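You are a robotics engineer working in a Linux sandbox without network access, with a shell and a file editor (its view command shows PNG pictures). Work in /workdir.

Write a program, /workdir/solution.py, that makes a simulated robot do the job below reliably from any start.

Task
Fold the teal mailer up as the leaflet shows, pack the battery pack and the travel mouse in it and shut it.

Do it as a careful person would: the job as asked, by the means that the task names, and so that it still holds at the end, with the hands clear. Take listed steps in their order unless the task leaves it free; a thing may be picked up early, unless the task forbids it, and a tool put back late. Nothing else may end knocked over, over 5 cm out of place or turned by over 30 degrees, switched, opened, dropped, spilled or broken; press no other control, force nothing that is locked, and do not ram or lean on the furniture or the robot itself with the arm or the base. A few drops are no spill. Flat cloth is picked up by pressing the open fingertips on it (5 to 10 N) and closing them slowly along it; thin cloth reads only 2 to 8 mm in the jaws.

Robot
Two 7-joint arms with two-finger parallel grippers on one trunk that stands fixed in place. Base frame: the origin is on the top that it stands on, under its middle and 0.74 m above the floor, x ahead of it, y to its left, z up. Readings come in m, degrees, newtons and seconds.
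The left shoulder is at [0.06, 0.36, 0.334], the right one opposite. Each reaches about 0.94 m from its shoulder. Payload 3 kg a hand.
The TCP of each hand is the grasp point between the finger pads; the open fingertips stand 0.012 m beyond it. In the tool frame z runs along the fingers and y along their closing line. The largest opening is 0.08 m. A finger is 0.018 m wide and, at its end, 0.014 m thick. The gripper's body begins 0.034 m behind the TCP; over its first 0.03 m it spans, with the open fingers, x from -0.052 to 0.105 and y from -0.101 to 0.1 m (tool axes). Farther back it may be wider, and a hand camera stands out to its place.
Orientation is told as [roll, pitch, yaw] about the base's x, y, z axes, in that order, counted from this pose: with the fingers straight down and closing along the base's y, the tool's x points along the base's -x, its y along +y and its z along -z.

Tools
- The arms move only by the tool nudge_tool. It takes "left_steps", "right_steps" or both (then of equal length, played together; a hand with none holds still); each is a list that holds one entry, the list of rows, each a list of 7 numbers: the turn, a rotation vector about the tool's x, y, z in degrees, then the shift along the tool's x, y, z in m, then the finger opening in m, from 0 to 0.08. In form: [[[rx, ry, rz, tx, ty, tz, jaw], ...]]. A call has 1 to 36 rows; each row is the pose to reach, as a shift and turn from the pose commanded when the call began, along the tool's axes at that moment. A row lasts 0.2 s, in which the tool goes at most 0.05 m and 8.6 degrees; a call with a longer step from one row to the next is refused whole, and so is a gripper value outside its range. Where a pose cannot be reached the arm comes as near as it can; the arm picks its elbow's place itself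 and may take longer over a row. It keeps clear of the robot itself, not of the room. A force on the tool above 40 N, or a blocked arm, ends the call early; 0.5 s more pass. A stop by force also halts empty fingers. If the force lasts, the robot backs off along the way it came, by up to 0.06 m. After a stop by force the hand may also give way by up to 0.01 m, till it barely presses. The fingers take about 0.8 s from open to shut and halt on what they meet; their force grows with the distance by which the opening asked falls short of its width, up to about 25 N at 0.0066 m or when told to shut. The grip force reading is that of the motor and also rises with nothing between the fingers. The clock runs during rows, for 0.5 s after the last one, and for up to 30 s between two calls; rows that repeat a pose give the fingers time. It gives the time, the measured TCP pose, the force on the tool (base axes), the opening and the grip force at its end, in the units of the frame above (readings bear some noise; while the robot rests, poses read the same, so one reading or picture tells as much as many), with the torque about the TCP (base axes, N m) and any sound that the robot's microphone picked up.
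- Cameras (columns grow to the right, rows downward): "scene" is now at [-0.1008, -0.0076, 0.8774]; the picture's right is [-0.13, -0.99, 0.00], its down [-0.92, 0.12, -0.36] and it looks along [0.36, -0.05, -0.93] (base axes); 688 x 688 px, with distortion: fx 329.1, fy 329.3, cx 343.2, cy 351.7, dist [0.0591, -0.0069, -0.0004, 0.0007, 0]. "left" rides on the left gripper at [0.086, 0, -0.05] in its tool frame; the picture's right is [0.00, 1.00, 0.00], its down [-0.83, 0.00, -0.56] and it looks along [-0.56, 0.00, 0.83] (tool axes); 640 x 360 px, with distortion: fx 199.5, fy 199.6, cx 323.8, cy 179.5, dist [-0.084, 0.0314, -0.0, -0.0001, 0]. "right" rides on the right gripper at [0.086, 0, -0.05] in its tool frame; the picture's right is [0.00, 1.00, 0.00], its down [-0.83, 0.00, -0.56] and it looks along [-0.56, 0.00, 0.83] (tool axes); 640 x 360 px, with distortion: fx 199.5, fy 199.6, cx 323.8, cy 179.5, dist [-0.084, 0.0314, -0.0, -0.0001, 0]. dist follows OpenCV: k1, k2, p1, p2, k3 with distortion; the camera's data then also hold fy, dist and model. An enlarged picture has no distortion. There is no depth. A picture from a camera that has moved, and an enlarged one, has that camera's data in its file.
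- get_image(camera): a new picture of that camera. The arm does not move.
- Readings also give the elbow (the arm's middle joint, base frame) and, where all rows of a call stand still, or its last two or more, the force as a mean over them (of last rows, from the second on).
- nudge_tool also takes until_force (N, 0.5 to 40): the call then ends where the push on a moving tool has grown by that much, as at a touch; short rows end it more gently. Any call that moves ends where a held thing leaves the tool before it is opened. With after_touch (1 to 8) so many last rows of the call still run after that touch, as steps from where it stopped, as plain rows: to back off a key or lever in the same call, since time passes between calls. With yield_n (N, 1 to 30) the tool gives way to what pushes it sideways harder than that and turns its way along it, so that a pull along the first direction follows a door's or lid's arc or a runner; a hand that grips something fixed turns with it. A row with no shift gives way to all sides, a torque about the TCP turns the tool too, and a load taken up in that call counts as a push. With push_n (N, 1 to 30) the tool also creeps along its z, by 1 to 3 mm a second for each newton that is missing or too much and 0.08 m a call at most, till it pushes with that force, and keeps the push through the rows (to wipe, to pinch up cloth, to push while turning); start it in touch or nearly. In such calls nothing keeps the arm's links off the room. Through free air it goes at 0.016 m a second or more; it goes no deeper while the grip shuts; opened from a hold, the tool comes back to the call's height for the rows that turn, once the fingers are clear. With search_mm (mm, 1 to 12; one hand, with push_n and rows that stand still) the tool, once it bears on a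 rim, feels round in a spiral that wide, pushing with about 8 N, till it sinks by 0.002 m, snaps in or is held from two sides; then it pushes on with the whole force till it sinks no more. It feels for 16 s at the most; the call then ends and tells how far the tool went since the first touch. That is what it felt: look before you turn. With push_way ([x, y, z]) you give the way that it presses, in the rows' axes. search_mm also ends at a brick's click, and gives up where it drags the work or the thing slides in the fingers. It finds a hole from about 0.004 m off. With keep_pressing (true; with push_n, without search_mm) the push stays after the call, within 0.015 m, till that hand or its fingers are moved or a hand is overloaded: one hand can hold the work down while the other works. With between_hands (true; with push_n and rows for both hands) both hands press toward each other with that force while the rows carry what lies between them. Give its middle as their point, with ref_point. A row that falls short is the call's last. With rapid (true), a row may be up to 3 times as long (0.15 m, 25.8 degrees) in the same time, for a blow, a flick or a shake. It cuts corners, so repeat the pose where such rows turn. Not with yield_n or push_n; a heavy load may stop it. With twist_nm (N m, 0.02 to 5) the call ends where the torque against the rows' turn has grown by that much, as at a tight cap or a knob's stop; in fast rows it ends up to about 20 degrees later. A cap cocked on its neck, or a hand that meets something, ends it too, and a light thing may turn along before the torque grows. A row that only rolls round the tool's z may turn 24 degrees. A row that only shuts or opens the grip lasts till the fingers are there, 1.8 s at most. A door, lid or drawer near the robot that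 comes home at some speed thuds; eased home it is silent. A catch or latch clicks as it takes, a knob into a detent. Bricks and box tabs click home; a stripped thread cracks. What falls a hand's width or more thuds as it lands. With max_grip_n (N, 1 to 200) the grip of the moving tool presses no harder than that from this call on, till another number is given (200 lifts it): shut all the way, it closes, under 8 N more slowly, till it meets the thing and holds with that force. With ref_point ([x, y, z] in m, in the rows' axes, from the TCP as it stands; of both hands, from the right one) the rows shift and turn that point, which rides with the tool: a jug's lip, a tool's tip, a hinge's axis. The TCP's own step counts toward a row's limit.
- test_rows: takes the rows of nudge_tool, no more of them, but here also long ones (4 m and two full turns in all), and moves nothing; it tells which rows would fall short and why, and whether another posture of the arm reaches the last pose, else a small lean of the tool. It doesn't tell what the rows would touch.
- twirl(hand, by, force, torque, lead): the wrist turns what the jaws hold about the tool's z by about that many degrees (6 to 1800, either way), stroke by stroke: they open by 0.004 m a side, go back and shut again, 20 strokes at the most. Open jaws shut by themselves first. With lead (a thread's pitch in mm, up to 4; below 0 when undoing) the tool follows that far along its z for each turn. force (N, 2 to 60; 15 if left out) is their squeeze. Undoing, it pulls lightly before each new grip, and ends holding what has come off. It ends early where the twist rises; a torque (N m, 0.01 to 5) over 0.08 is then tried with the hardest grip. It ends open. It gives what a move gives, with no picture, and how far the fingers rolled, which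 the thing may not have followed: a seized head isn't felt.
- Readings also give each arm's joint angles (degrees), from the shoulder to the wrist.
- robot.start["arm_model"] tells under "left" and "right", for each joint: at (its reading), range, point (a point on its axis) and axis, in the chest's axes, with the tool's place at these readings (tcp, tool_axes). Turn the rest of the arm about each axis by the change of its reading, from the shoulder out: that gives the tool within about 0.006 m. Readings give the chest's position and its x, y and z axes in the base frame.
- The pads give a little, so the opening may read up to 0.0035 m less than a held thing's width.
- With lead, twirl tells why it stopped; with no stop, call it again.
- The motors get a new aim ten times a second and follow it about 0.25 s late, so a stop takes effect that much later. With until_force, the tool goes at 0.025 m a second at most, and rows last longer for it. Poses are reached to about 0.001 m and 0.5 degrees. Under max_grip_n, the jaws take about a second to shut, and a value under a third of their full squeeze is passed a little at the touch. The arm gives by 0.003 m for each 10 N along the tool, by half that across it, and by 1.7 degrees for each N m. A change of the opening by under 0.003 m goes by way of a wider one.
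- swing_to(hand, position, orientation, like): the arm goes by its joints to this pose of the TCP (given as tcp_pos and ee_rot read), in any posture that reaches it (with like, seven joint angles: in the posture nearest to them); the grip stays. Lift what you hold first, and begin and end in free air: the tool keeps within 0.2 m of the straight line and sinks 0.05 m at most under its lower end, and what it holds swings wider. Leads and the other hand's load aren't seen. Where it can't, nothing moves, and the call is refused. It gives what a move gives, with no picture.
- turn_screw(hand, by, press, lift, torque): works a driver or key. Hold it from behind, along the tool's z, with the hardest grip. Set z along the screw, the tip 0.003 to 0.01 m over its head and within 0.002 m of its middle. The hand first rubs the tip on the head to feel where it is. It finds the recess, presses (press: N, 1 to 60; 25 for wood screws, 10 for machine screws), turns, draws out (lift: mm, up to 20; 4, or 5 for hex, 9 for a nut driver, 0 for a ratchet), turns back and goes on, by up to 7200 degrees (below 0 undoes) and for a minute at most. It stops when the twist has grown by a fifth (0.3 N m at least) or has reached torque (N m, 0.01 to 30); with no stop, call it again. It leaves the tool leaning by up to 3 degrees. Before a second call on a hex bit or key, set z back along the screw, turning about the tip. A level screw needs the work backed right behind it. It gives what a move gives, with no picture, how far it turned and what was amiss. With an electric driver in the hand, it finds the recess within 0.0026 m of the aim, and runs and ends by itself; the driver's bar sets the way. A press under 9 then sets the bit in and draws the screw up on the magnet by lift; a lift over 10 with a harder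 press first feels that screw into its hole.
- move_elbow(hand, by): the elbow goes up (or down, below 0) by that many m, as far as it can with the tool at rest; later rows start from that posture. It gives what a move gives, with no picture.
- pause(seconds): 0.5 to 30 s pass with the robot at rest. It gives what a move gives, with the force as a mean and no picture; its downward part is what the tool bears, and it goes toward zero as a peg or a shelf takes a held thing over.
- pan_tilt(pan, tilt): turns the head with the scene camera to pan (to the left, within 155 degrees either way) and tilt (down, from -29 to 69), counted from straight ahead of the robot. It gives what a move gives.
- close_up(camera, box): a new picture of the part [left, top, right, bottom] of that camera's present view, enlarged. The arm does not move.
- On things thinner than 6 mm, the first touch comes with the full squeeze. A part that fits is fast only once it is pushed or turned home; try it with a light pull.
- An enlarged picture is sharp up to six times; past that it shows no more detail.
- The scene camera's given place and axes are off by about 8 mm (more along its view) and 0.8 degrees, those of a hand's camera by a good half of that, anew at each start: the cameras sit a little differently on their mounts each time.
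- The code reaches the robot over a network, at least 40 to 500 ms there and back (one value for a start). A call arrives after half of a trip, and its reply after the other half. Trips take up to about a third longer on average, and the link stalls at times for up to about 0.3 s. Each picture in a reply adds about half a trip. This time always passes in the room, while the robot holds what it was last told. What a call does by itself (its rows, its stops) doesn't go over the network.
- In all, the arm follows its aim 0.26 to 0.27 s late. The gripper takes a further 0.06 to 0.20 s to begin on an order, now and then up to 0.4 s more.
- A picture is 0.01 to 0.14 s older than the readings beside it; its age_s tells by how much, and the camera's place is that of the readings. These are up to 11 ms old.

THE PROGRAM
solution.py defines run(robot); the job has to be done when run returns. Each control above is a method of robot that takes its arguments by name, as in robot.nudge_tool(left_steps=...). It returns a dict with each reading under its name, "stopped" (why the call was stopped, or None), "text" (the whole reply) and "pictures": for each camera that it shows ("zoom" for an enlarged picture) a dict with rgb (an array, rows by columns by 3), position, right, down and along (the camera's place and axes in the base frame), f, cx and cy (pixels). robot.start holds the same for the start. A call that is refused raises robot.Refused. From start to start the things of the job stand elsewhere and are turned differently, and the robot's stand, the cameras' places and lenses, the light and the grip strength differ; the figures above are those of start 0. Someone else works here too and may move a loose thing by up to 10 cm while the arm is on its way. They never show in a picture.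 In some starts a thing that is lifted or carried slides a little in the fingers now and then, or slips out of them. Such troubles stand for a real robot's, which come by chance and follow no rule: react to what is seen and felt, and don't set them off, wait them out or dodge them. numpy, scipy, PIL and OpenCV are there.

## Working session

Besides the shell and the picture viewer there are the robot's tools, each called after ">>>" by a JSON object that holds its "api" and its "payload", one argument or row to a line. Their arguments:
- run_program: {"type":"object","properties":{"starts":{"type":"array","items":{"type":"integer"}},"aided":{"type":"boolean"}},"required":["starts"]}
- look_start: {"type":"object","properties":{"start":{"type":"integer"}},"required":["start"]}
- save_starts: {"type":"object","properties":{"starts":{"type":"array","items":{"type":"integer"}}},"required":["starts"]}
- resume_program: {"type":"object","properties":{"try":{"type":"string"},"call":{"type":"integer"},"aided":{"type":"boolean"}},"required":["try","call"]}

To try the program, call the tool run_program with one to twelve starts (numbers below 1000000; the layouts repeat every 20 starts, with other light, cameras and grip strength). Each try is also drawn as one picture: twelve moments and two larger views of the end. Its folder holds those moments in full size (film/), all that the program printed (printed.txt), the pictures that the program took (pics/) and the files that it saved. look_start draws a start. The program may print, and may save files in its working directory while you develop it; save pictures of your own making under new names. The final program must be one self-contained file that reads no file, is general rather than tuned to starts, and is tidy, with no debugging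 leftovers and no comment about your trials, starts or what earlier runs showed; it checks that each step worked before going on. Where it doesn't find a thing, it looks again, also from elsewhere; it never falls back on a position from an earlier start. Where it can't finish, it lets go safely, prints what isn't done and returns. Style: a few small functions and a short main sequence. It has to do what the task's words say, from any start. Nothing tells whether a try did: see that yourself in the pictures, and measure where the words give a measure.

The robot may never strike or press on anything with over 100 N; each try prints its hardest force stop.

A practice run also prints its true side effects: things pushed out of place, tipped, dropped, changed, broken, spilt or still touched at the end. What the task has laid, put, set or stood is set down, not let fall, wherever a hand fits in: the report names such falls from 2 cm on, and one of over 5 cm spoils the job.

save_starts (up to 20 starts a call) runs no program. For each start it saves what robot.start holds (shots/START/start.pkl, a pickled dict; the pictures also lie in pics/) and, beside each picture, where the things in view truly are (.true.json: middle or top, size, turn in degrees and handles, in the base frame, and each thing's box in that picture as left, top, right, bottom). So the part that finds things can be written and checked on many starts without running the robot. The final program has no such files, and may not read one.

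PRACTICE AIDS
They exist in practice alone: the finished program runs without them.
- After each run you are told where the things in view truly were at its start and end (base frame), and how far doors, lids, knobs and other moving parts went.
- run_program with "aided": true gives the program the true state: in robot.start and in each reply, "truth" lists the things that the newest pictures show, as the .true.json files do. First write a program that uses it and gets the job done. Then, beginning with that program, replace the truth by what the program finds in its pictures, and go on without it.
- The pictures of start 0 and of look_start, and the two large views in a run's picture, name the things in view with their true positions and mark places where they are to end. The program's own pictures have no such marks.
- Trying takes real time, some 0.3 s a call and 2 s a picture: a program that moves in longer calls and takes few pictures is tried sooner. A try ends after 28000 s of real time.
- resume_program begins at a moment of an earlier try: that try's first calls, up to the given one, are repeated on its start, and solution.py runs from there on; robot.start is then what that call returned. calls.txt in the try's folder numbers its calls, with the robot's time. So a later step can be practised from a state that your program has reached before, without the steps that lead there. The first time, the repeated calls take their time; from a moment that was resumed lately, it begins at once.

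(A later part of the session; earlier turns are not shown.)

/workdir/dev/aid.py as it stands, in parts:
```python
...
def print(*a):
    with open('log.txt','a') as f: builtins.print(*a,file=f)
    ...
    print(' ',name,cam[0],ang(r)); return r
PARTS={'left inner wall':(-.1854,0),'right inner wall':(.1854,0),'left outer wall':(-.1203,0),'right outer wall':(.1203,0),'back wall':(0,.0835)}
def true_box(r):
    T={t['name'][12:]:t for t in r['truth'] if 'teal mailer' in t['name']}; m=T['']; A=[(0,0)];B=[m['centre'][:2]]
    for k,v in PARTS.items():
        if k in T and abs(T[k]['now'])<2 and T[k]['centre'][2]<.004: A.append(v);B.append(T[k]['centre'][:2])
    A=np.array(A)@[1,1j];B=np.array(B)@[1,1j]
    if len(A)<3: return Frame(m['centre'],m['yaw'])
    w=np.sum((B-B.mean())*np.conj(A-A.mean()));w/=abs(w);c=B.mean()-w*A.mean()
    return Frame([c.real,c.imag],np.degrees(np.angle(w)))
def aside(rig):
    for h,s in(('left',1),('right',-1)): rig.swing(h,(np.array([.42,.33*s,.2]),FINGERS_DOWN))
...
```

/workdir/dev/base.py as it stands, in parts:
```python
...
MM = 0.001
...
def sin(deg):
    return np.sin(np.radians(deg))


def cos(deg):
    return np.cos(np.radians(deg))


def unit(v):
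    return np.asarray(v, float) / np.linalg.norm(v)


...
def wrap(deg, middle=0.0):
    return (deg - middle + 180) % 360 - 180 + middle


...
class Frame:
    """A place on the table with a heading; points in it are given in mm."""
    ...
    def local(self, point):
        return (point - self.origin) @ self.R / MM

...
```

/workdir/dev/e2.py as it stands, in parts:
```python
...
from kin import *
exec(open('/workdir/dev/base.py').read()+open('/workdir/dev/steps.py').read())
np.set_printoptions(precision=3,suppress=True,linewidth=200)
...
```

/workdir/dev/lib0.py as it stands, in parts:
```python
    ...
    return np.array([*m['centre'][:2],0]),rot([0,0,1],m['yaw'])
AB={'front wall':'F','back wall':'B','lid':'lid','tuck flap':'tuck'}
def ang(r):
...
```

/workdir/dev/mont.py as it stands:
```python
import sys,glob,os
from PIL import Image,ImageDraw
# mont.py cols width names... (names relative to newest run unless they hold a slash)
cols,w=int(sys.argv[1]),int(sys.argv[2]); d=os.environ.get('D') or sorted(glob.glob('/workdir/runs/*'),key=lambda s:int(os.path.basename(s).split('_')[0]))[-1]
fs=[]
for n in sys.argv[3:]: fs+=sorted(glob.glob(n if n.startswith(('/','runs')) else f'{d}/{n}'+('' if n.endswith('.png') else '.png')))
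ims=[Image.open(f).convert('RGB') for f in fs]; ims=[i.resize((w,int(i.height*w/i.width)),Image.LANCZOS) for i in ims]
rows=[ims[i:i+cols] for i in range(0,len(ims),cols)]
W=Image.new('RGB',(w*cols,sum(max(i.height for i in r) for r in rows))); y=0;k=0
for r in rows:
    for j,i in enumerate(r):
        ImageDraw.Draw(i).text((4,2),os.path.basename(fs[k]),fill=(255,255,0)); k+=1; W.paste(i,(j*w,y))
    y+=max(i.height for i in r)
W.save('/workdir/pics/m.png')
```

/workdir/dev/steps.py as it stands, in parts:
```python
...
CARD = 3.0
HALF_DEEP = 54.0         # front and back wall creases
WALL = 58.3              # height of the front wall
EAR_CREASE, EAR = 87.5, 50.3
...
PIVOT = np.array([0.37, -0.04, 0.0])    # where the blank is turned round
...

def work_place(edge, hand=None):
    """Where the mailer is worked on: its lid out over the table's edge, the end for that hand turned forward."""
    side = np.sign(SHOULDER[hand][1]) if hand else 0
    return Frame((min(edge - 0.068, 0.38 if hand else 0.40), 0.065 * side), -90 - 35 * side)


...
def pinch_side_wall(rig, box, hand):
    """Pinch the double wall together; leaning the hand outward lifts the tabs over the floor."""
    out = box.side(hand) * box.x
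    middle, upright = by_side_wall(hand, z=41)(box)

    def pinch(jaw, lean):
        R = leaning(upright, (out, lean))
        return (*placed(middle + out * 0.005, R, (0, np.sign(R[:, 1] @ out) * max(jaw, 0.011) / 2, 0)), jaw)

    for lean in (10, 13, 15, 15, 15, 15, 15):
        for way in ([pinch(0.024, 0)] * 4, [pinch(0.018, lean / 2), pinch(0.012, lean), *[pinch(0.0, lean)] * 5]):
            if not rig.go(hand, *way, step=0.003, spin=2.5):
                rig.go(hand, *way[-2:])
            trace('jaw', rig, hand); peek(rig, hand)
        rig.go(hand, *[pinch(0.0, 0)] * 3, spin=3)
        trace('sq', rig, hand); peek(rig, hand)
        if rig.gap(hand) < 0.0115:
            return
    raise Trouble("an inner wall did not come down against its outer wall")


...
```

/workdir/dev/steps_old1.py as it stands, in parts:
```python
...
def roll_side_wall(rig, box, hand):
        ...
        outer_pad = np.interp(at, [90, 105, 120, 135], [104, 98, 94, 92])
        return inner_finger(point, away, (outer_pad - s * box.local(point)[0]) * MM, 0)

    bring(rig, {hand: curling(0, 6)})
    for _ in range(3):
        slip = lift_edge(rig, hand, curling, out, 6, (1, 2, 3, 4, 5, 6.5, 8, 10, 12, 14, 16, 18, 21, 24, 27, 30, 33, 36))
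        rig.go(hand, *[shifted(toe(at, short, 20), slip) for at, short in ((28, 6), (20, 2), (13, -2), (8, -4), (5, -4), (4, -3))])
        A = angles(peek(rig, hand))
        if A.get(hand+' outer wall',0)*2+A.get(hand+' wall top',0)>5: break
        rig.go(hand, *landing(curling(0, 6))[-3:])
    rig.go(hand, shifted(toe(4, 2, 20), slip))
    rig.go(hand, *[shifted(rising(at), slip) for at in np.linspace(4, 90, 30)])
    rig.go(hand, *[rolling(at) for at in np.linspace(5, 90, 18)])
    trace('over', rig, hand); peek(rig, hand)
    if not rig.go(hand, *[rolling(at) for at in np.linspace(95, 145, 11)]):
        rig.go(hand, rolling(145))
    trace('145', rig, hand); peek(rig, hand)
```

```bash
cd /workdir
cp dev/steps.py dev/steps_old3.py; cp dev/parts.py dev/parts_old3.py
python - <<'E'
import pickle,numpy as np
from PIL import Image
np.set_printoptions(precision=4,suppress=True,linewidth=200)
d=pickle.load(open('runs/069_start11/p01.pkl','rb')); z=pickle.load(open('runs/069_start11/p02.pkl','rb'))
for p in (d['pictures']['scene'],z['pictures']['zoom'],d['pictures']['left']): print({k:(v.shape if k=='rgb' else v) for k,v in p.items()})
import glob
for f in sorted(glob.glob('runs/069_start12/p*.pkl')):
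    d=pickle.load(open(f,'rb'))
    if 'tag' in d: print(f[-7:-4],d['tag'],end='; ')
ims=[]
for s in (11,15,16):
    d=pickle.load(open(f'runs/069_start{s}/p01.pkl','rb'))['pictures']
    W=Image.new('RGB',(540+480,540)); W.paste(Image.fromarray(d['scene']['rgb']).resize((540,540)),(0,0))
    for i,c in enumerate(('left','right')): W.paste(Image.fromarray(d[c]['rgb']).resize((480,270)),(540,270*i))
    W.save(f'pics/t{s}.png')
E
python dev/mont.py 2 800 /workdir/pics/t11.png /workdir/pics/t15.png /workdir/pics/t16.png
```

```text
{'position': array([-0.0903, -0.0011,  0.8855]), 'right': array([-0.0162, -0.9999,  0.    ]), 'down': array([-0.8796,  0.0143, -0.4755]), 'along': array([ 0.4754, -0.0077, -0.8797]), 'f': 257.6, 'cx': 343.2, 'cy': 351.7, 'fy': 257.8, 'dist': array([ 0.0591, -0.0069, -0.0004,  0.0007,  0.    ]), 'model': 'radial', 'age_s': 0.034, 'rgb': (688, 688, 3)}
{'position': array([-0.0903, -0.0011,  0.8855]), 'right': array([-0.0162, -0.9999,  0.    ]), 'down': array([-0.8796,  0.0143, -0.4755]), 'along': array([ 0.4754, -0.0077, -0.8797]), 'f': 800.4, 'cx': 341.7, 'cy': 231.5, 'age_s': 0.021, 'rgb': (688, 688, 3)}
{'position': array([0.4827, 0.4008, 0.2916]), 'right': array([ 0.7087, -0.7055,  0.0023]), 'down': array([-0.5847, -0.5855,  0.5615]), 'along': array([-0.3948, -0.3994, -0.8274]), 'f': 199.5, 'cx': 323.8, 'cy': 179.5, 'fy': 199.6, 'dist': array([-0.084 ,  0.0314, -0.    , -0.0001,  0.    ]), 'model': 'radial', 'age_s': 0.025, 'rgb': (360, 640, 3)}
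p01 start; p02 calib; p03 calib; p04 calib; p05 calib; p06 calib; p07 flat; p08 dragged; p09 dragged; p13 R; p15 fw2; p18 earsR; p19 earsR; p20 L; p23 earsL; p28 creased; p34 bw; p38 rolled; p42 pinched; p46 seated; p47 M; p52 creased2; p54 held; p58 rolled2; p65 box; p66 low; p67 shifted; p68 low; p70 box; p71 low; p72 shifted; p73 low; p75 packed; p82 wing1; p86 wing2; p94 shut; 
```

View /workdir/pics/m.png

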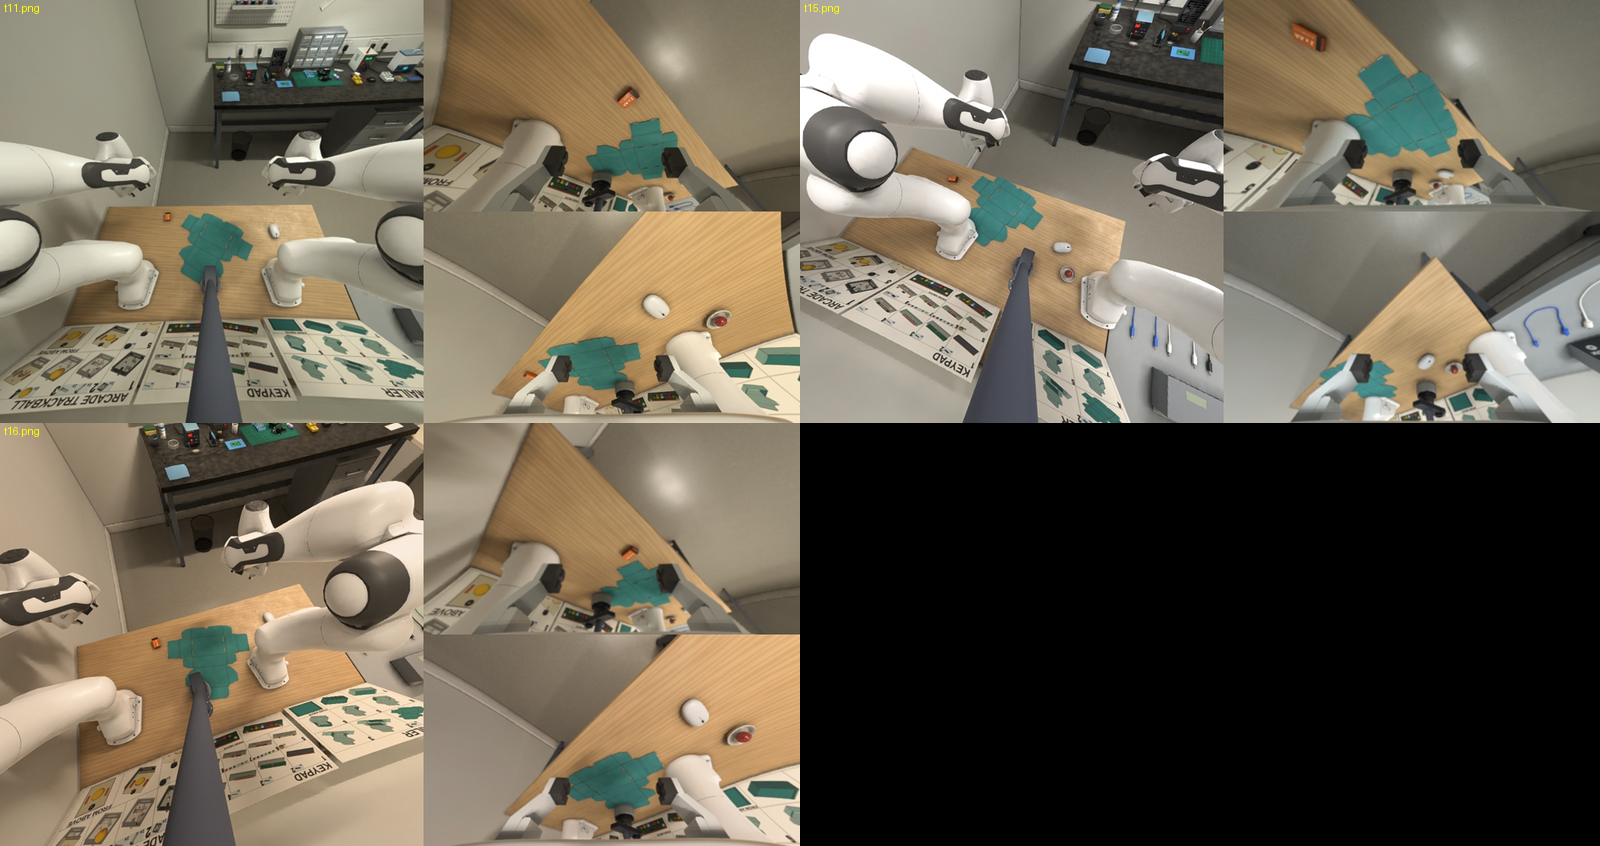

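```bash
cd /workdir && cat > dev/vision.py <<'E'


class View:
    """A picture freed of distortion, with its camera's place; `mount` is that camera's error: a turn and a shift."""

    def __init__(self, picture, mount):
        self.mount = mount
        self.given = picture["position"], np.column_stack([picture["right"], picture["down"], picture["along"]])
        self.lens = np.array([[picture["f"], 0, picture["cx"]], [0, picture.get("fy", picture["f"]), picture["cy"]], [0, 0, 1]])
        rgb = cv2.undistort(picture["rgb"], self.lens, np.array(picture.get("dist", np.zeros(5))))
        self.rgb = cv2.GaussianBlur(rgb.astype(np.float32), (0, 0), 0.6)
        red, green, blue = np.moveaxis(self.rgb, 2, 0)
        self.cyan = (green + blue) / 2 - red
        self.teal = self.cyan / (red + green + blue + 15)

    def place(self):
        position, R = self.given
        return position + R @ self.mount[3:], R @ cv2.Rodrigues(self.mount[:3])[0]

    def project(self, points):
        position, R = self.place()
        seen = (points - position) @ R @ self.lens.T
        return seen[..., :2] / np.maximum(seen[..., 2:], 0.005)

    def on_level(self, pixels, height):
        """The points at that height which these pixels show."""
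        position, R = self.place()
        rays = np.c_[pixels, np.ones(len(pixels))] @ np.linalg.inv(self.lens).T @ R.T
        return position + rays * (height - position[2]) / np.minimum(rays[:, 2:], -0.01)

    def sample(self, image, pixels):
        return cv2.remap(image, pixels.astype(np.float32), None, cv2.INTER_LINEAR)


def panels():
    """The blank's panels: name, parent, the way from its crease into it, and its outline, starting at the crease."""
    def mirrored(half):
        return half + [(-x, y) for x, y in half[::-1]]

    def both_edges(half):
        return half + [(x, -y) for x, y in half[::-1]]

    ear = [(87.5, 57.5), (134, 57.5), (137.8, 61.5), (137.8, 96), (112.5, 110), (87.5, 111.5)]
    wing = [(80, 116), (88, 117.5), (96, 121), (104, 127), (112, 135.5), (121, 146), (129.7, 160.5), (129.7, 194), (80, 211.5)]
    tab = [(214.3, 38), (217.3, 37), (217.3, 19.5), (214.3, 18.5)]
    corner = [(53 + 22 * cos(a), 249 + 22 * sin(a)) for a in (0, 22, 45, 68, 90)]
    found = [("floor", None, Y, mirrored([(90.7, -54), (90.7, 54)])),
             ("front wall", "floor", -Y, mirrored([(87.5, -54), (87.5, -112.3), (11, -112.3), (5.5, -102.8)])),
             ("back wall", "floor", Y, mirrored([(87.5, 54), (87.5, 113)])),
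             ("lid", "back wall", Y, mirrored([(80, 113), (80, 218)])),
             ("tuck", "lid", Y, mirrored([(75, 218), *corner]))]
    for side, s in (("left", -1), ("right", 1)):
        for name, parent, outline in (("front ear", "front wall", [(x, -y) for x, y in ear]),
                                      ("back ear", "back wall", ear),
                                      ("wing", "lid", wing),
                                      ("outer wall", "floor", both_edges([(90.7, 56), (150, 56)])),
                                      ("wall top", f"{side} outer wall", both_edges([(150, 51.7), (156.5, 51.7)])),
                                      ("inner wall", f"{side} wall top", both_edges([(156.5, 48.5), (214.3, 48.5), *tab]))):
            found.append((f"{side} {name}", parent, s * X, [(s * x, y) for x, y in outline]))
    return found


class Mailer:
    """The mailer as hinged panels. Its state is x and y in mm, its heading, and the angle of each crease."""

    def __init__(self):
        self.names, parents, self.outs, outlines = zip(*panels())
        self.parents = [self.names.index(name) if name else None for name in parents]
        self.outlines = [np.c_[outline, np.full(len(outline), CARD / 2)] for outline in outlines]
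        self.state = np.zeros(2 + len(self.names))
        self.chart = np.full((600, 600), -1, np.int16)
        marks = []
        for index, outline in enumerate(self.outlines):
            corners = outline[:, :2].astype(np.float32)
            cv2.fillPoly(self.chart, [np.round(corners + 300).astype(np.int32)], index)
            for start, end in zip(outline, np.roll(outline, -1, 0)):
                outward = unit(np.cross(end - start, Z)) * np.sign(cv2.contourArea(corners, True))
                count = int(np.linalg.norm(end - start) / 4)
                marks += [(index, start + (end - start) * (i + 0.5) / count, outward) for i in range(count)]
        self.owner, self.marks, self.outward = map(np.array, zip(*marks))

    def __getitem__(self, name):
        return self.state[2 + self.names.index(name)]

    def __setitem__(self, name, angle):
        self.state[2 + self.names.index(name)] = angle

    def frame(self):
        return Frame(self.state[:2] * MM, self.state[2])

    def put(self, frame):
        self.state[:3] = *frame.origin[:2] / MM, frame.yaw

    def unfolded(self, state):
        """For each panel, the turn and the shift that take it from the flat blank to where it is, in mm."""
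        folds = Rotation.from_rotvec(np.vstack([Z, np.cross(self.outs[1:], Z)]) * state[2:, None], degrees=True).as_matrix()
        turns, shifts = [folds[0]], [np.r_[state[:2], 0]]
        for fold, parent, outline in zip(folds[1:], self.parents[1:], self.outlines[1:]):
            turns.append(turns[parent] @ fold)
            shifts.append(shifts[parent] + (turns[parent] - turns[-1]) @ outline[0])
        return np.array(turns), np.array(shifts)

    def placed(self, state, owner, points):
        turns, shifts = self.unfolded(state)
        return (np.einsum("nij,nj->ni", turns[owner], points) + shifts[owner]) * MM

    def in_sight(self, view):
        """The outline's marks on the faces that a camera sees, unless another panel hides them."""
        turns, shifts = self.unfolded(self.state)
        eyes = np.einsum("nji,nj->ni", turns, view.place()[0] / MM - shifts)
        marks = self.marks + np.outer(np.sign(eyes[self.owner, 2]), Z * CARD / 2)
        points = self.placed(self.state, self.owner, marks) / MM
        sight = unit_rows(eyes[self.owner] - marks)
        clear = np.abs(sight[:, 2]) > 0.15
        for index, eye in enumerate(eyes):
            there = (points - shifts[index]) @ turns[index]
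            part = (CARD / 2 - there[:, 2]) / (eye[2] - there[:, 2])
            column, row = np.clip(there + part[:, None] * (eye - there) + 300.5, 0, 599).astype(int).T[:2]
            clear &= (self.chart[row, column] != index) | (part < 0.003) | (part > 1) | (self.owner == index)
        return self.owner[clear], marks[clear], self.outward[clear]

    def edges(self, view, within):
        """For each mark in sight, the nearest end of the teal across its edge, if there is one within so many mm."""
        owner, marks, outward = self.in_sight(view)
        points, beside, along = (self.placed(self.state, owner, marks + by) for by in (0, outward, np.cross(outward, Z)))
        pixels = view.project(points)
        across = unit_rows(view.project(along) - pixels)[:, ::-1] * (1, -1)
        across *= np.sign(np.sum(across * (view.project(beside) - pixels), 1))[:, None]
        scale = view.lens[0, 0] * MM / np.linalg.norm(points - view.place()[0], axis=1)
        offsets = np.arange(-24, 25)
        lines = pixels[:, None] + across[:, None] * offsets[:, None]
        cyan, teal = view.sample(view.cyan, lines), view.sample(view.teal, lines)
        drop = np.roll(cyan, 1, 1) - np.roll(cyan, -1, 1)
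        before, after, inside = np.roll(drop, 1, 1), np.roll(drop, -1, 1), np.roll(teal, 2, 1)
        ends = (drop > before) & (drop >= after) & (drop > 4) & (inside > TEAL) & (inside - np.roll(teal, -2, 1) > 0.1)
        ends &= np.abs(offsets) < np.minimum(within * scale + 1.5, 22)[:, None]
        rows, best = np.arange(len(marks)), np.argmin(np.where(ends, np.abs(offsets), 99), 1)
        peak = ((before - after) / np.minimum(before + after - 2 * drop, -1e-3) / 2)[rows, best]
        level = np.sum(across * pixels, 1) + offsets[best] + peak
        found = ends[rows, best] & np.all((pixels > 25) & (pixels < np.array(view.teal.shape[::-1]) - 25), 1)
        return Edges(view, *(a[found] for a in (owner, marks, across, level, 1 / np.hypot(0.6, 0.6 * scale))))

    def misses(self, state, edges):
        pixels = edges.view.project(self.placed(state, edges.owner, edges.marks))
        return (np.sum(edges.across * pixels, 1) - edges.level) * edges.weight

    def fit(self, views, slack, mounts=()):
        """Move the state, each part within its slack, till the outline lies on the edges in the pictures.

        Cameras whose mounts are given are calibrated along with it."""
        free = np.flatnonzero(slack)
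        spread = np.concatenate([slack[free], *[MOUNT_ERROR] * len(mounts)])
        prior = np.r_[self.state[free], np.zeros(6 * len(mounts))]
        values = np.concatenate([self.state[free], *mounts])

        def misses(values):
            self.state[free] = values[:len(free)]
            for mount, value in zip(mounts, values[len(free):].reshape(-1, 6)):
                mount[:] = value
            return np.concatenate([self.misses(self.state, edges) for edges in found])

        for within in (16, 12, 8, 5, 3, 2, 2):
            found = [self.edges(view, within) for view in views]
            slopes = np.column_stack([misses(values + change / 100) for change in np.diag(spread)])
            now = misses(values)
            slopes, step = (slopes - now[:, None]) * 100, np.zeros(len(values))
            for _ in range(5):
                trust = 0.2 / (1 + ((now + slopes @ step) / (within / 2)) ** 2)
                step = np.linalg.solve(slopes.T * trust @ slopes + np.eye(len(step)),
                                       (prior - values) / spread - slopes.T * trust @ now)
            values = values + step * spread
            now = misses(values)
        return np.sum(np.abs(now) < 1.5)

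    def shadow(self, view, to_pixels, shape):
        """The mailer's silhouette, drawn where a function puts its corners."""
        image = np.zeros(shape, np.uint8)
        for turned, shift, outline in zip(*self.unfolded(self.state), self.outlines):
            cv2.fillPoly(image, [np.round(to_pixels(view.project((outline @ turned.T + shift) * MM))).astype(np.int32)], 1)
        return image

    def search(self, view):
        """Find the mailer, folded as far as it is, anywhere on the table."""
        teal = (view.sample(view.teal, view.project(TABLE_GRID)) > TEAL).astype(np.float32)
        teal, best = cv2.copyMakeBorder(teal, 100, 100, 100, 100, cv2.BORDER_CONSTANT), (0, 0, 0)
        for yaw in range(0, 360, 3):
            self.put(Frame(PIVOT, yaw))
            shape = self.shadow(view, lambda p: (view.on_level(p, 0) - PIVOT)[:, 1::-1] / CELL + 100, (201, 201))
            scores = cv2.matchTemplate(teal, 2.0 * shape.astype(np.float32) - cv2.dilate(shape, np.ones((9, 9))), cv2.TM_CCORR)
            best = max(best, (scores.max() / shape.sum(), scores.argmax(), yaw))
        self.put(Frame(TABLE_GRID.reshape(-1, 3)[best[1]], best[2]))
        return best[0]
E
cat > dev/vhead.py <<'E'
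TEAL = 0.08              # card is at least this much more cyan than red, for its brightness
MOUNT_ERROR = np.array([0.008, 0.008, 0.008, 0.005, 0.005, 0.005])
CELL = 0.004
TABLE_GRID = np.moveaxis(np.mgrid[-0.06:0.66:CELL, -0.66:0.66:CELL, 0:1][..., 0], 0, 2)
Edges = namedtuple("Edges", "view owner marks across level weight")


def unit_rows(a):
    return a / np.maximum(np.linalg.norm(a, axis=1, keepdims=True), 1e-9)
E
cat > dev/vt.py <<'E'
"""offline perception harness"""
import sys,glob,pickle,time,os
os.environ['OMP_NUM_THREADS']='1'; os.environ['OPENBLAS_NUM_THREADS']='1'
exec(open('/workdir/dev/base.py').read()+open('/workdir/dev/steps.py').read().split('def work_place')[0]+open('/workdir/dev/vhead.py').read()+open('/workdir/dev/vision.py').read())
cv2.setNumThreads(1)
from PIL import Image
np.set_printoptions(precision=2,suppress=True,linewidth=200)
a=open('/workdir/dev/aid.py').read(); exec(a[a.index('PARTS='):a.index('def aside')])
NAME=lambda k:k.replace('lid wing','wing').replace('tuck flap','tuck')
def tangles(d): return {NAME(t['name'][12:]):t['now'] for t in d['truth'] if 'now' in t and 'mailer' in t['name']}
def load(run):
    out=[]
    for f in sorted(glob.glob(f'/workdir/runs/{run}/p*.pkl'),key=lambda f:int(os.path.basename(f)[1:-4])):
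        d=pickle.load(open(f,'rb')); d['n']=os.path.basename(f)[:-4]; out.append(d)
    return out
def views(d,mounts,cams=None): return [View(p,mounts['scene' if c=='zoom' else c]) for c,p in d['pictures'].items() if not cams or c in cams]
def err(M,d):
    t=true_box(d); f=M.frame(); return np.r_[t.local(f.origin)[:2],wrap(f.yaw-t.yaw)]
def calibrate(D):
    mounts={c:np.zeros(6) for c in ('scene','left','right')}; M=Mailer()
    sc=M.search(views(D[0],mounts,['scene'])[0]); e0=err(M,D[0])
    V=[v for d in D[1:6] for v in views(d,mounts)]+views(D[0],mounts,['left','right'])
    slack=np.zeros(19); slack[:3]=10,10,3
    n=M.fit(V,slack,list(mounts.values())); return M,mounts,sc,e0,n,V
def draw(M,v,zoom=1):
    im=cv2.resize(np.clip(v.rgb*1.3,0,255).astype(np.uint8),None,fx=zoom,fy=zoom,interpolation=cv2.INTER_CUBIC)
    o,m,_=M.in_sight(v); P=lambda p:tuple(np.round((p+.5)*zoom-.5).astype(int))
    for p in v.project(M.placed(M.state,o,m)): cv2.circle(im,P(np.clip(p,-9999,9999)),1,(255,0,0),-1)
    e=M.edges(v,2)
    for p in v.project(M.placed(M.state,e.owner,e.marks)): cv2.circle(im,P(p),1,(255,255,0),-1)
    return im
E
cat > dev/v1.py <<'E'
exec(open('/workdir/dev/vt.py').read())
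for run in sorted(glob.glob('/workdir/runs/06[4-9]_*')):
    run=os.path.basename(run); D=load(run)[:6]
    if len(D)<6 or D[1].get('tag')!='calib': continue
    t=time.time(); M,mounts,sc,e0,n,V=calibrate(D)
    print(run,'%.2f'%sc,e0,'->',err(M,D[0]),n,'%.1fs'%(time.time()-t),'rms',np.array([np.median(np.abs(M.misses(M.state,M.edges(v,2)))) for v in V]))
Image.fromarray(draw(M,V[1],2)).save('/workdir/pics/m.png')
E
python dev/v1.py
```

```text
064_start0 0.93 [ 2.59 -7.39  1.18] -> [-0.36 -1.07  0.03] 2063 3.0s rms [0.4  0.67 0.39 0.57 0.39 0.29 0.37]
064_start13 0.95 [-0.71  9.36 -0.04] -> [-0.97 -0.08  0.09] 2189 2.5s rms [0.39 0.35 0.4  0.58 0.53 0.29 0.45]
064_start15 0.91 [ 9.23  2.31 -0.19] -> [-0.51  0.24  0.03] 1823 2.3s rms [0.44 0.5  0.44 0.44 0.44 0.42 0.53]
064_start16 0.81 [ 1.44 -2.7   0.1 ] -> [-0.22  0.76 -0.08] 1730 2.4s rms [0.41 0.46 0.58 0.55 0.4  0.45 0.42]
064_start9 0.93 [17.53 -5.53  0.45] -> [-1.45 -0.4   0.11] 1920 2.3s rms [0.5  0.46 0.43 0.44 0.46 0.42 0.4 ]
067_start11 0.89 [-2.28 10.19 -0.67] -> [ 0.12 -0.69  0.04] 1980 2.5s rms [0.42 0.52 0.58 0.45 0.33 0.34 0.32]
067_start15 0.91 [ 9.23  2.31 -0.19] -> [-0.64  0.47  0.09] 1793 2.7s rms [0.43 0.49 0.63 0.51 0.47 0.35 0.55]
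067_start3 0.94 [ 9.43 -7.26  0.96] -> [ 0.27  0.88 -0.03] 2087 2.6s rms [0.37 0.62 0.49 0.53 0.61 0.28 0.39]
067_start9 0.93 [17.53 -5.53  0.45] -> [-1.36 -0.38  0.12] 1919 2.6s rms [0.51 0.45 0.41 0.44 0.47 0.39 0.38]
069_start0 0.93 [ 2.59 -7.39  1.18] -> [-0.41 -1.2  -0.01] 2066 2.6s rms [0.4  0.69 0.37 0.63 0.39 0.25 0.37]
069_start11 0.89 [-2.28 10.19 -0.67] -> [ 0.18 -0.76  0.05] 2012 2.4s rms [0.42 0.52 0.6  0.45 0.32 0.35 0.33]
069_start12 0.91 [-5.04 -5.28  0.22] -> [-0.38  0.19  0.04] 2128 2.4s rms [0.43 0.5  0.43 0.42 0.85 0.25 0.4 ]
069_start15 0.91 [ 9.23  2.31 -0.19] -> [-0.47  0.14  0.05] 1782 2.4s rms [0.44 0.46 0.58 0.43 0.44 0.41 0.5 ]
069_start16 0.81 [ 1.35 -2.67  0.15] -> [-0.29  0.78  0.02] 1758 2.7s rms [0.41 0.5  0.62 0.51 0.45 0.51 0.42]
069_start3 0.94 [ 9.43 -7.26  0.96] -> [-0.05  0.99 -0.07] 2083 2.5s rms [0.4  0.6  0.52 0.53 0.65 0.32 0.38]
069_start9 0.93 [17.49 -5.8   0.34] -> [-1.31 -0.73  0.01] 1934 2.4s rms [0.48 0.51 0.4  0.45 0.43 0.43 0.41]
```

```bash
cd /workdir && cat > dev/v2.py <<'E'
exec(open('/workdir/dev/vt.py').read())
from collections import defaultdict
R=defaultdict(list); per=defaultdict(list)
for run in sorted(glob.glob('/workdir/runs/069_*')):
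    D=load(os.path.basename(run))[:6]; M,mounts,sc,e0,n,V=calibrate(D); print({k:(v*[57.3,57.3,57.3,1e3,1e3,1e3]).round(1).tolist() for k,v in mounts.items()})
    for i,v in enumerate(V[:5]):
        e=M.edges(v,3); r=M.misses(M.state,e)/e.weight; P=M.placed(M.state,e.owner,e.marks); sc=v.lens[0,0]*MM/((P-v.place()[0])@v.place()[1][:,2])
        per[i]+=list(-r/sc)
        for o,m,x in zip(e.owner,e.marks,-r/sc):
            ol=M.outlines[o][:,:2]; a,b=ol,np.roll(ol,-1,0); t=np.clip(np.sum((m[:2]-a)*(b-a),1)/np.sum((b-a)**2,1),0,1); k=np.argmin(np.linalg.norm(a+t[:,None]*(b-a)-m[:2],axis=1))
            R[(M.names[o].replace('left ','').replace('right ',''),)+tuple(sorted([tuple(np.abs(a[k]).round(1).tolist()),tuple(np.abs(b[k]).round(1).tolist())]))].append(x)
for k in sorted(R):
    if len(R[k])>25: print(k,len(R[k]),'%.2f'%np.median(R[k]))
print({i:round(float(np.median(x)),2) for i,x in per.items()})
Image.fromarray(draw(M,V[1],2)).save('/workdir/pics/m.png')
E
python dev/v2.py
```

```text
{'scene': [-0.3, 0.3, 0.1, -2.4, 0.1, 3.9], 'left': [0.0, 0.1, -0.2, 5.3, 1.9, -8.2], 'right': [-0.1, 0.0, -0.1, 1.3, -2.1, 0.3]}
{'scene': [0.3, 0.0, -0.2, 2.2, -2.3, 10.0], 'left': [-0.1, -0.0, -0.7, -1.5, -1.1, 4.7], 'right': [-0.3, 0.4, 0.1, 1.2, -4.8, -9.1]}
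{'scene': [-0.4, -0.2, -0.3, -2.0, 2.3, -6.5], 'left': [-0.4, -0.2, 0.3, -7.7, -1.6, 3.9], 'right': [0.3, -0.4, -0.3, -1.9, 0.5, 2.2]}
{'scene': [-0.2, -0.1, -0.2, 8.2, -2.1, 11.1], 'left': [0.1, 0.3, 0.2, 1.8, 2.6, -0.6], 'right': [-0.1, -0.1, 0.1, -2.2, 1.3, -0.4]}
{'scene': [-0.4, 0.3, 0.3, 1.2, -1.8, -9.3], 'left': [0.1, 0.5, -0.2, 2.3, 3.4, 1.1], 'right': [0.0, 0.5, -0.2, 0.1, -1.2, -5.5]}
{'scene': [-0.5, 0.4, -0.2, -1.2, -3.5, 0.7], 'left': [0.1, 0.1, 0.2, -3.8, 4.3, 1.4], 'right': [-0.5, 0.2, -0.2, 4.0, 0.5, -2.2]}
{'scene': [0.3, 0.8, -0.3, 2.5, -2.6, 4.0], 'left': [0.5, 0.3, 0.3, 5.6, 2.2, 0.1], 'right': [-0.2, -0.3, 0.1, 0.7, 1.7, -1.6]}
('back ear', (87.5, 57.5), (134.0, 57.5)) 51 -0.72
('back ear', (87.5, 111.5), (112.5, 110.0)) 381 -0.15
('back ear', (112.5, 110.0), (137.8, 96.0)) 418 -0.24
('back ear', (134.0, 57.5), (137.8, 61.5)) 57 -1.12
('back ear', (137.8, 61.5), (137.8, 96.0)) 454 -0.13
('back wall', (87.5, 54.0), (87.5, 113.0)) 57 0.96
('back wall', (87.5, 113.0), (87.5, 113.0)) 61 -0.04
('front ear', (87.5, 57.5), (134.0, 57.5)) 103 -1.07
('front ear', (87.5, 111.5), (112.5, 110.0)) 371 -0.57
('front ear', (112.5, 110.0), (137.8, 96.0)) 416 -0.75
('front ear', (134.0, 57.5), (137.8, 61.5)) 60 -0.32
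('front ear', (137.8, 61.5), (137.8, 96.0)) 469 -0.14
('front wall', (5.5, 102.8), (5.5, 102.8)) 70 0.02
('front wall', (5.5, 102.8), (11.0, 112.3)) 139 -0.27
('front wall', (11.0, 112.3), (87.5, 112.3)) 1224 0.58
('front wall', (87.5, 54.0), (87.5, 112.3)) 51 0.90
('inner wall', (156.5, 48.5), (214.3, 48.5)) 1475 1.35
('inner wall', (214.3, 18.5), (214.3, 18.5)) 463 -0.05
('inner wall', (214.3, 38.0), (214.3, 48.5)) 174 -0.05
('inner wall', (217.3, 19.5), (217.3, 37.0)) 381 -0.98
('lid', (80.0, 113.0), (80.0, 218.0)) 124 0.52
('lid', (80.0, 218.0), (80.0, 218.0)) 126 -0.09
('outer wall', (90.7, 56.0), (90.7, 56.0)) 580 3.27
('outer wall', (90.7, 56.0), (150.0, 56.0)) 597 -0.78
('outer wall', (150.0, 56.0), (150.0, 56.0)) 106 0.90
('tuck', (53.0, 271.0), (53.0, 271.0)) 531 0.20
('tuck', (53.0, 271.0), (61.2, 269.4)) 71 0.13
('tuck', (61.2, 269.4), (68.6, 264.6)) 70 0.17
('tuck', (68.6, 264.6), (73.4, 257.2)) 69 0.09
('tuck', (73.4, 257.2), (75.0, 249.0)) 66 -0.00
('tuck', (75.0, 218.0), (75.0, 249.0)) 248 0.12
('wall top', (150.0, 51.7), (156.5, 51.7)) 117 -0.11
('wing', (80.0, 116.0), (88.0, 117.5)) 63 -0.73
('wing', (80.0, 211.5), (129.7, 194.0)) 603 0.19
('wing', (88.0, 117.5), (96.0, 121.0)) 126 -0.24
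('wing', (96.0, 121.0), (104.0, 127.0)) 125 0.06
('wing', (104.0, 127.0), (112.0, 135.5)) 122 0.22
('wing', (112.0, 135.5), (121.0, 146.0)) 173 0.02
('wing', (121.0, 146.0), (129.7, 160.5)) 219 -0.18
('wing', (129.7, 160.5), (129.7, 194.0)) 404 -0.02
{0: 0.07, 1: 0.07, 2: 0.0, 3: 0.12, 4: 0.05}
```

View /workdir/pics/m.png

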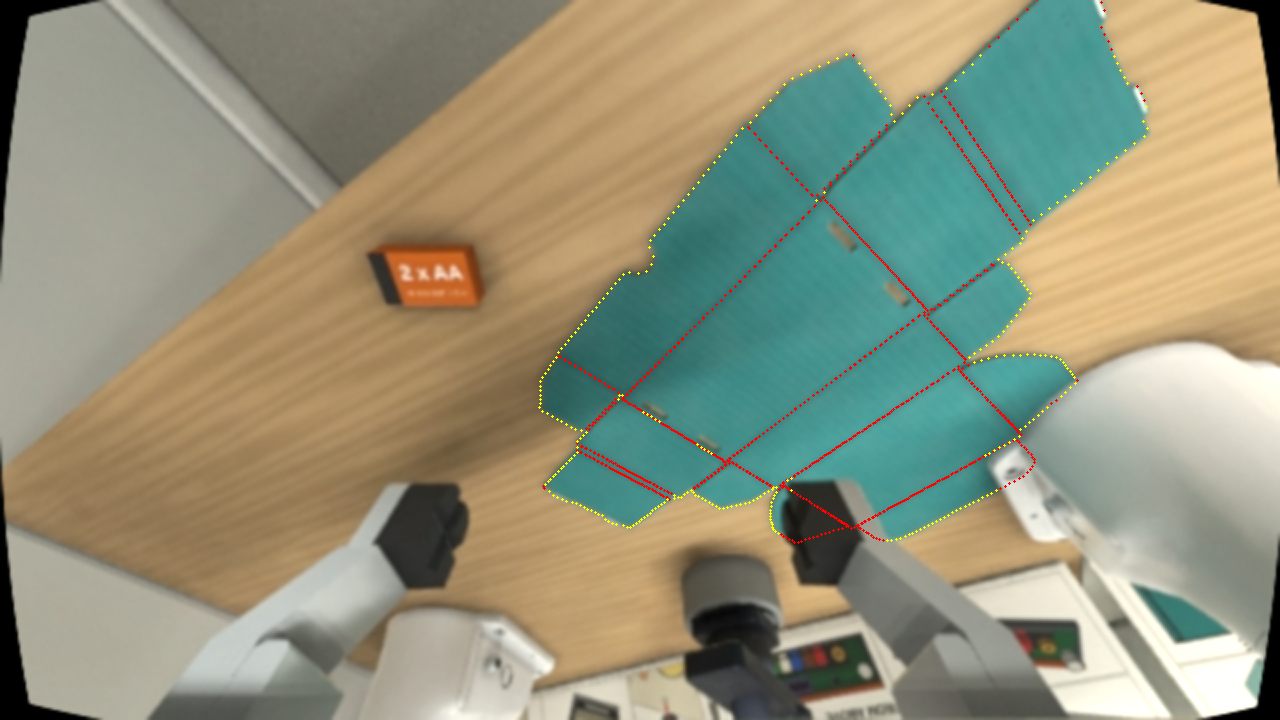

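```bash
cd /workdir && python - <<'E'
s=open('dev/vision.py').read()
s=s.replace("(112.5, 110), (87.5, 111.5)]","(112.5, 109.6), (87.5, 111.2)]")
s=s.replace("    tab = [(214.3, 38), (217.3, 37), (217.3, 19.5), (214.3, 18.5)]\n","")
s=s.replace("both_edges([(156.5, 48.5), (214.3, 48.5), *tab])","both_edges([(156.5, 49.9), (214.3, 49.9)])")
s=s.replace("(90.7, 56), (150, 56)","(90.7, 55.3), (150, 55.3)").replace("(87.5, -112.3), (11, -112.3)","(87.5, -112.8), (11, -112.8)")
s=s.replace("""        self.owner, self.marks, self.outward = map(np.array, zip(*marks))
""","""        self.owner, self.marks, self.outward = map(np.array, zip(*marks))
        beyond, parents = self.panel_at(self.marks + self.outward), np.array([-2, *self.parents[1:], -2])
        self.crease = np.where(parents[self.owner] == beyond, self.owner, np.where(parents[beyond] == self.owner, beyond, 0))

    def panel_at(self, points):
        column, row = np.clip(points + 300.5, 0, 599).astype(int).T[:2]
        return self.chart[row, column]
""")
s=s.replace("""            column, row = np.clip(there + part[:, None] * (eye - there) + 300.5, 0, 599).astype(int).T[:2]
            clear &= (self.chart[row, column] != index) | (part < 0.003) | (part > 1) | (self.owner == index)""","""            met = self.panel_at(there + part[:, None] * (eye - there))
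            clear &= (met != index) | (part < 0.003) | (part > 1) | (self.owner == index)""")
s=s.replace("clear = np.abs(sight[:, 2]) > 0.15","clear = (np.abs(sight[:, 2]) > 0.15) & ((self.crease == 0) | (self.state[2 + self.crease] > 25))")
open('dev/vision.py','w').write(s)
E
cat > dev/v3.py <<'E'
exec(open('/workdir/dev/vt.py').read())
from collections import defaultdict
rng=np.random.default_rng(0); E=defaultdict(list); A=defaultdict(list); ims=[]
noise=float(os.environ.get('NZ',4))
for run in sys.argv[1:]:
    D=load(run); M,mounts,sc,e0,n,V=calibrate(D); known={}
    for d in D:
        if d.get('truth'): known.update(tangles(d))
        if 'tag' not in d or 'zoom' not in d['pictures'] or len(d['pictures'])<3 or d['tag'] in('parked','shifted','again'): continue
        t=true_box(d); T=tangles(d)
        M.state[:]=0; M.put(t); M.state[:3]+=rng.normal(size=3)*[noise,noise,noise/2.5]
        for k,v in known.items(): M[k]=v+rng.normal()*noise*.7*(abs(v)>3)
        slack=np.r_[8,8,3,np.where(np.abs(M.state[3:])>3,5,2)]
        V=views(d,mounts); t0=time.time(); n=M.fit(V,slack); e=err(M,d); E[d['tag']].append(np.r_[e,n,time.time()-t0])
        for k,v in T.items():
            if abs(v)>3: A[d['tag'],k].append(M[k]-v)
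        if os.environ.get('SHOW')==d['tag']: ims.append(np.vstack([cv2.resize(draw(M,V[0]),(640,640)),draw(M,V[1]),draw(M,V[2])]))
for k,v in E.items():
    v=np.array(v); bad={n:np.round(a).astype(int).tolist() for (t,n),a in A.items() if t==k and np.abs(a).max()>3.5}
    print('%-9s'%k,'mean',v[:,:3].mean(0),'max',np.abs(v[:,:3]).max(0),'n',int(v[:,3].min()),'%.1fs'%v[:,4].mean(),bad)
if ims: Image.fromarray(np.hstack(ims[:3])).save('/workdir/pics/m.png')
E
python dev/v3.py 069_start0 069_start3 069_start9 069_start12 069_start15 069_start16
```

```text
flat      mean [-0.41  0.16 -0.01] max [1.19 1.13 0.1 ] n 740 0.3s {}
dragged   mean [-0.3   0.11  0.03] max [1.12 0.99 0.11] n 954 0.3s {}
R         mean [-0.03 -0.34 -0.05] max [0.76 0.97 0.12] n 945 0.3s {}
fw2       mean [ 0.39 -0.09  0.06] max [1.4  0.98 0.19] n 510 0.3s {}
earsR     mean [-0.02 -0.37 -0.01] max [0.91 1.11 0.14] n 967 0.3s {}
L         mean [ 0.3  -0.35  0.03] max [0.8  0.99 0.2 ] n 522 0.3s {'right front ear': [1, 0, 0, 0, 10, 0], 'right back ear': [-1, 1, -2, 0, -5, 1]}
earsL     mean [ 0.14 -0.13 -0.04] max [0.68 1.13 0.17] n 789 0.3s {}
creased   mean [-0.06 -0.32 -0.05] max [0.97 1.37 0.21] n 551 0.3s {'right back ear': [-4, 0, -1, -1, 1, -2]}
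bw        mean [ 0.22 -0.51 -0.02] max [1.17 1.67 0.38] n 512 0.3s {}
rolled    mean [ 0.03 -0.46  0.01] max [0.64 1.21 0.25] n 403 0.3s {'left inner wall': [-5, 6, 2, -1, 4, -2], 'left wall top': [1, 1, 4, 7, 0, -2]}
pinched   mean [ 0.02 -0.52  0.02] max [1.28 1.44 0.29] n 401 0.3s {'left inner wall': [-6, -3, 0, 3, 0, 2], 'left wall top': [-2, -4, 3, -3, 2, -2], 'left back ear': [3, 1, 3, 0, -3, -6]}
seated    mean [-0.67  0.17  0.21] max [4.12 1.2  1.8 ] n 320 0.3s {'left inner wall': [4, 4, -4, 1, 2, -6], 'left outer wall': [9, -2, -2, 1, -1, 5], 'left wall top': [-1, -4, -2, -4, -1, -2], 'left back ear': [5, -7, -1, -4, 4, 2], 'right front ear': [-1, 7, -1, -1, 0, 0]}
M         mean [ 0.23  0.19 -0.08] max [0.92 1.06 0.61] n 444 0.3s {'left inner wall': [6, 3, -2, 8, -1, -3], 'left outer wall': [-1, -2, -1, -7, -2, -2], 'left wall top': [-4, 2, 1, -3, 0, 1], 'left front ear': [-3, -6, 2, -3, -4, 4], 'left back ear': [-2, 1, 5, 7, 1, -1], 'right front ear': [-5, -3, -3, -3, -3, -3], 'right back ear': [2, 1, 1, 0, 9, 3]}
creased2  mean [-0.41  0.05 -0.14] max [1.31 1.44 0.76] n 321 0.3s {'left inner wall': [-4, -3, -3, 0, -3, 5], 'left wall top': [4, -2, 3, 2, -5, 2], 'left back ear': [-1, -5, 4, 1, -2, 3]}
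held      mean [-0.2   0.04 -0.14] max [1.23 1.45 0.62] n 440 0.3s {'left wall top': [1, 1, 3, -4, 4, 3], 'left inner wall': [6, 7, 5, 3, 4, 4], 'left front ear': [12, -8, -9, 2, -1, 0], 'left back ear': [2, 2, 4, 0, -2, 7]}
rolled2   mean [-0.37 -0.23 -0.13] max [1.13 1.06 0.59] n 325 0.3s {'right inner wall': [-1, 1, 8, -1, 2, 4], 'right wall top': [4, 2, -4, -1, -1, 0], 'right front ear': [-2, 2, 3, -6, -2, 0], 'right back ear': [0, 0, 4, -4, -3, -4], 'left wall top': [4, 1, -3, 5, 4, 3], 'left inner wall': [3, 7, 2, 1, 4, 4], 'left front ear': [12, -8, 1, -6, 0, -8], 'left back ear': [1, -1, -2, 4, 0, 5]}
box       mean [0.35 0.69 0.09] max [1.01 2.22 0.59] n 474 0.3s {'right wall top': [1, 2, 2, -3, 2, -17, 6, -3, -2, 3, 8, 1], 'left wall top': [3, -3, -1, -5, -7, -1, -2, -14, 1, -3, 2, -1], 'right back ear': [-3, -5, -3, -8, -8, -8, -9, -7, -9, 3, -9, -6], 'left back ear': [-10, 0, -7, 1, -6, -7, -10, -9, -4, -9, -10, -12], 'right inner wall': [1, -5, -2, -5, -2, -20, 1, -2, 4, 0, -1, -4], 'right front ear': [-9, 3, -5, -5, 5, -8, 4, 1, 1, -8, 1, 5], 'left inner wall': [3, 3, -4, 0, -6, -5, 0, 2, -2, 5, 5, -4], 'left front ear': [3, -3, 3, 2, 3, -10, -5, -6]}
packed    mean [0.28 0.69 0.05] max [0.93 2.3  0.35] n 514 0.3s {'left wall top': [-9, -6, -4, -6, 0, -4], 'right wall top': [-9, -5, 3, -10, 3, -1], 'left back ear': [0, 2, -9, 2, -8, 1], 'right back ear': [-7, -2, -10, 0, -3, -8], 'left inner wall': [5, 2, 4, 3, 4, 3], 'right inner wall': [2, -4, 3, -4, -1, 8], 'left front ear': [3, -5, -4, -12], 'right front ear': [-3, -4, 0, 0, -9, -9]}
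wing1     mean [0.37 0.47 0.23] max [1.17 1.39 0.77] n 499 0.3s {'right wing': [6, 1, 0, 1, 0, 0], 'right wall top': [-2, -3, -6, -6, -20, -15], 'right back ear': [-3, -5, -5, -4, 0, -6], 'right inner wall': [-2, -4, -2, -4, -16, -20], 'right front ear': [-5, -6, -5, -6, -7, -7], 'left wall top': [-23, -24, -23, -21, 0, -23]}
wing2     mean [ 0.17  0.09 -0.01] max [1.12 1.01 0.6 ] n 530 0.3s {'left wing': [-19, 0, -1, 0, 2, 0], 'left back ear': [1, -7, 5, -5, 1, 2], 'left inner wall': [6, -1, -2, 7, 3, 3], 'lid': [10, 0, -1, 0, -1, 0], 'left front ear': [-2, 3, -5, 1, -1, 3], 'right wing': [0, 2, 4, 2, 2, 1], 'right wall top': [0, -2, -21, -4, -8, 6]}
shut      mean [ 0.54 -0.    0.17] max [1.74 0.99 0.36] n 653 0.3s {'left wall top': [-3, 1, 1, 5, 7, 0], 'left back ear': [-6, -8, -7, 3, 0, 1], 'left inner wall': [6, -1, 6, 4, -1, -3], 'left front ear': [-3, -3, 6, 4, -8, -8], 'right wing': [4, 1, 3, 4, 2, 3], 'right wall top': [0, 7, -2, -7, -3, -3], 'lid': [0, 0, -4, -2, 2], 'right back ear': [2, -8, -5, -6, 7], 'right front ear': [-4]}
```

```bash
cd /workdir && cat > dev/v4.py <<'E'
exec(open('/workdir/dev/vt.py').read())
from collections import defaultdict
Q={'R':['front wall','right front ear','right back ear'],'fw2':['front wall'],'earsR':['right front ear','right back ear','left front ear','left back ear','front wall'],'earsL':['left front ear','left back ear','left outer wall'],'creased':['left outer wall'],'bw':['back wall'],'creased2':['right outer wall'],'packed':['tuck','left wing','right wing'],'wing1':['right wing','left wing','tuck'],'wing2':['left wing'],'shut':['lid','left wing']}
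out=defaultdict(list)
for run in sys.argv[1:]:
    D=load(run); M,mounts,sc,e0,n,V=calibrate(D); known={}; seen=set()
    for d in D:
        if d.get('truth'): known.update(tangles(d))
        if d.get('tag') not in Q or d['tag'] in seen: continue
        seen.add(d['tag']); M.state[:]=0; M.put(true_box(d))
        for k,v in known.items(): M[k]=v
        V=views(d,mounts); M.fit(V,np.r_[3,3,1,np.where(np.abs(M.state[3:])>3,1,0)])
        for k in Q[d['tag']]:
            keep=M[k]; A=np.arange(-30,130,4); S=[]
            for a in A: M[k]=a; S.append(sum(len(M.edges(v,.8).owner) for v in V))
            M[k]=keep; S=np.array(S); tr=known.get(k,0); near=np.abs(A-tr)<7; far=np.abs(A-tr)>18
            out[d['tag'],k].append('%d/%d:%+d'%(A[S.argmax()],tr,S[near].max()-S[far].max()))
for k,v in out.items(): print(*k,' '.join(v))
E
time python dev/v4.py 069_start0 069_start3 069_start9 069_start12 069_start15 069_start16
```

```text
R front wall 62/60:+94 58/60:+143 58/59:+163 58/59:+167 58/59:+180 62/59:+147
R right front ear 2/0:+17 2/0:+18 2/0:+16 -2/0:+25 -2/0:+22 -2/0:+21
R right back ear 2/0:+47 2/0:+50 2/0:+48 -2/0:+49 2/0:+48 -2/0:+39
fw2 front wall 86/87:+97 86/87:+107 86/87:+98 90/88:+107 86/87:+97 86/87:+88
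earsR right front ear 90/86:+33 86/86:+19 86/85:+33 86/85:+27 90/85:+17 90/85:+5
earsR right back ear 86/87:+47 86/86:+49 86/86:+50 86/85:+53 86/86:+47 86/85:+50
earsR left front ear -2/-11:-4 -18/-9:+1 2/-9:-5 -14/-12:+22 -22/-10:-3 2/-10:+0
earsR left back ear 2/0:+48 -2/0:+49 2/1:+48 -2/0:+47 -2/0:+47 2/0:+48
earsR front wall 82/80:+44 82/78:+16 86/78:+9 86/78:+28 82/77:+14 82/80:+28
earsL left front ear 90/87:+30 86/86:+33 86/86:+14 90/86:+27 86/85:+20 86/85:+19
earsL left back ear 86/87:+35 86/85:+37 86/86:+40 86/86:+33 86/85:+38 86/85:+36
earsL left outer wall 2/0:+115 -2/0:+110 2/0:+123 -2/0:+101 2/0:+118 -2/0:+112
creased left outer wall 42/41:+130 42/40:+95 42/39:+122 42/40:+107 42/40:+120 38/39:+110
bw back wall 86/81:+48 90/89:+111 86/81:+50 86/81:+39 86/85:+99 90/83:+30
creased2 right outer wall 42/84:-146 38/84:-141 38/84:-159 38/83:-178 38/84:-156 38/84:-145
packed tuck -2/-1:+35 -2/-1:+32 -2/-1:+20 -2/-1:+36 -2/-1:+31 -2/-1:+35
packed left wing 2/1:+21 -2/1:+11 2/1:+3 2/0:+16 2/1:+25 2/1:+26
packed right wing -2/-1:+20 6/1:+21 2/1:+15 6/1:+37 -2/1:+30 2/0:+30
wing1 right wing 114/92:-3 90/92:+16 94/92:+37 90/91:+21 94/91:+19 98/93:+10
wing1 left wing 6/1:+32 2/1:+25 2/1:+3 -2/0:+28 2/1:+56 2/1:+57
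wing1 tuck 74/45:-19 58/46:-18 62/38:-34 58/43:-35 46/45:+41 46/44:+9
wing2 left wing 18/18:+34 18/17:+38 14/14:+29 22/19:+15 38/34:+23 34/34:+39
shut lid 54/55:+172 54/55:+202 90/89:+39 86/90:+87 90/91:+91 54/54:+177
shut left wing -10/-9:+46 -10/-9:+34 -26/-30:+33 -26/-29:+40 -26/-27:+22 -6/-3:+35
real	2m25.046s
user	2m24.179s
sys	0m0.663s
```

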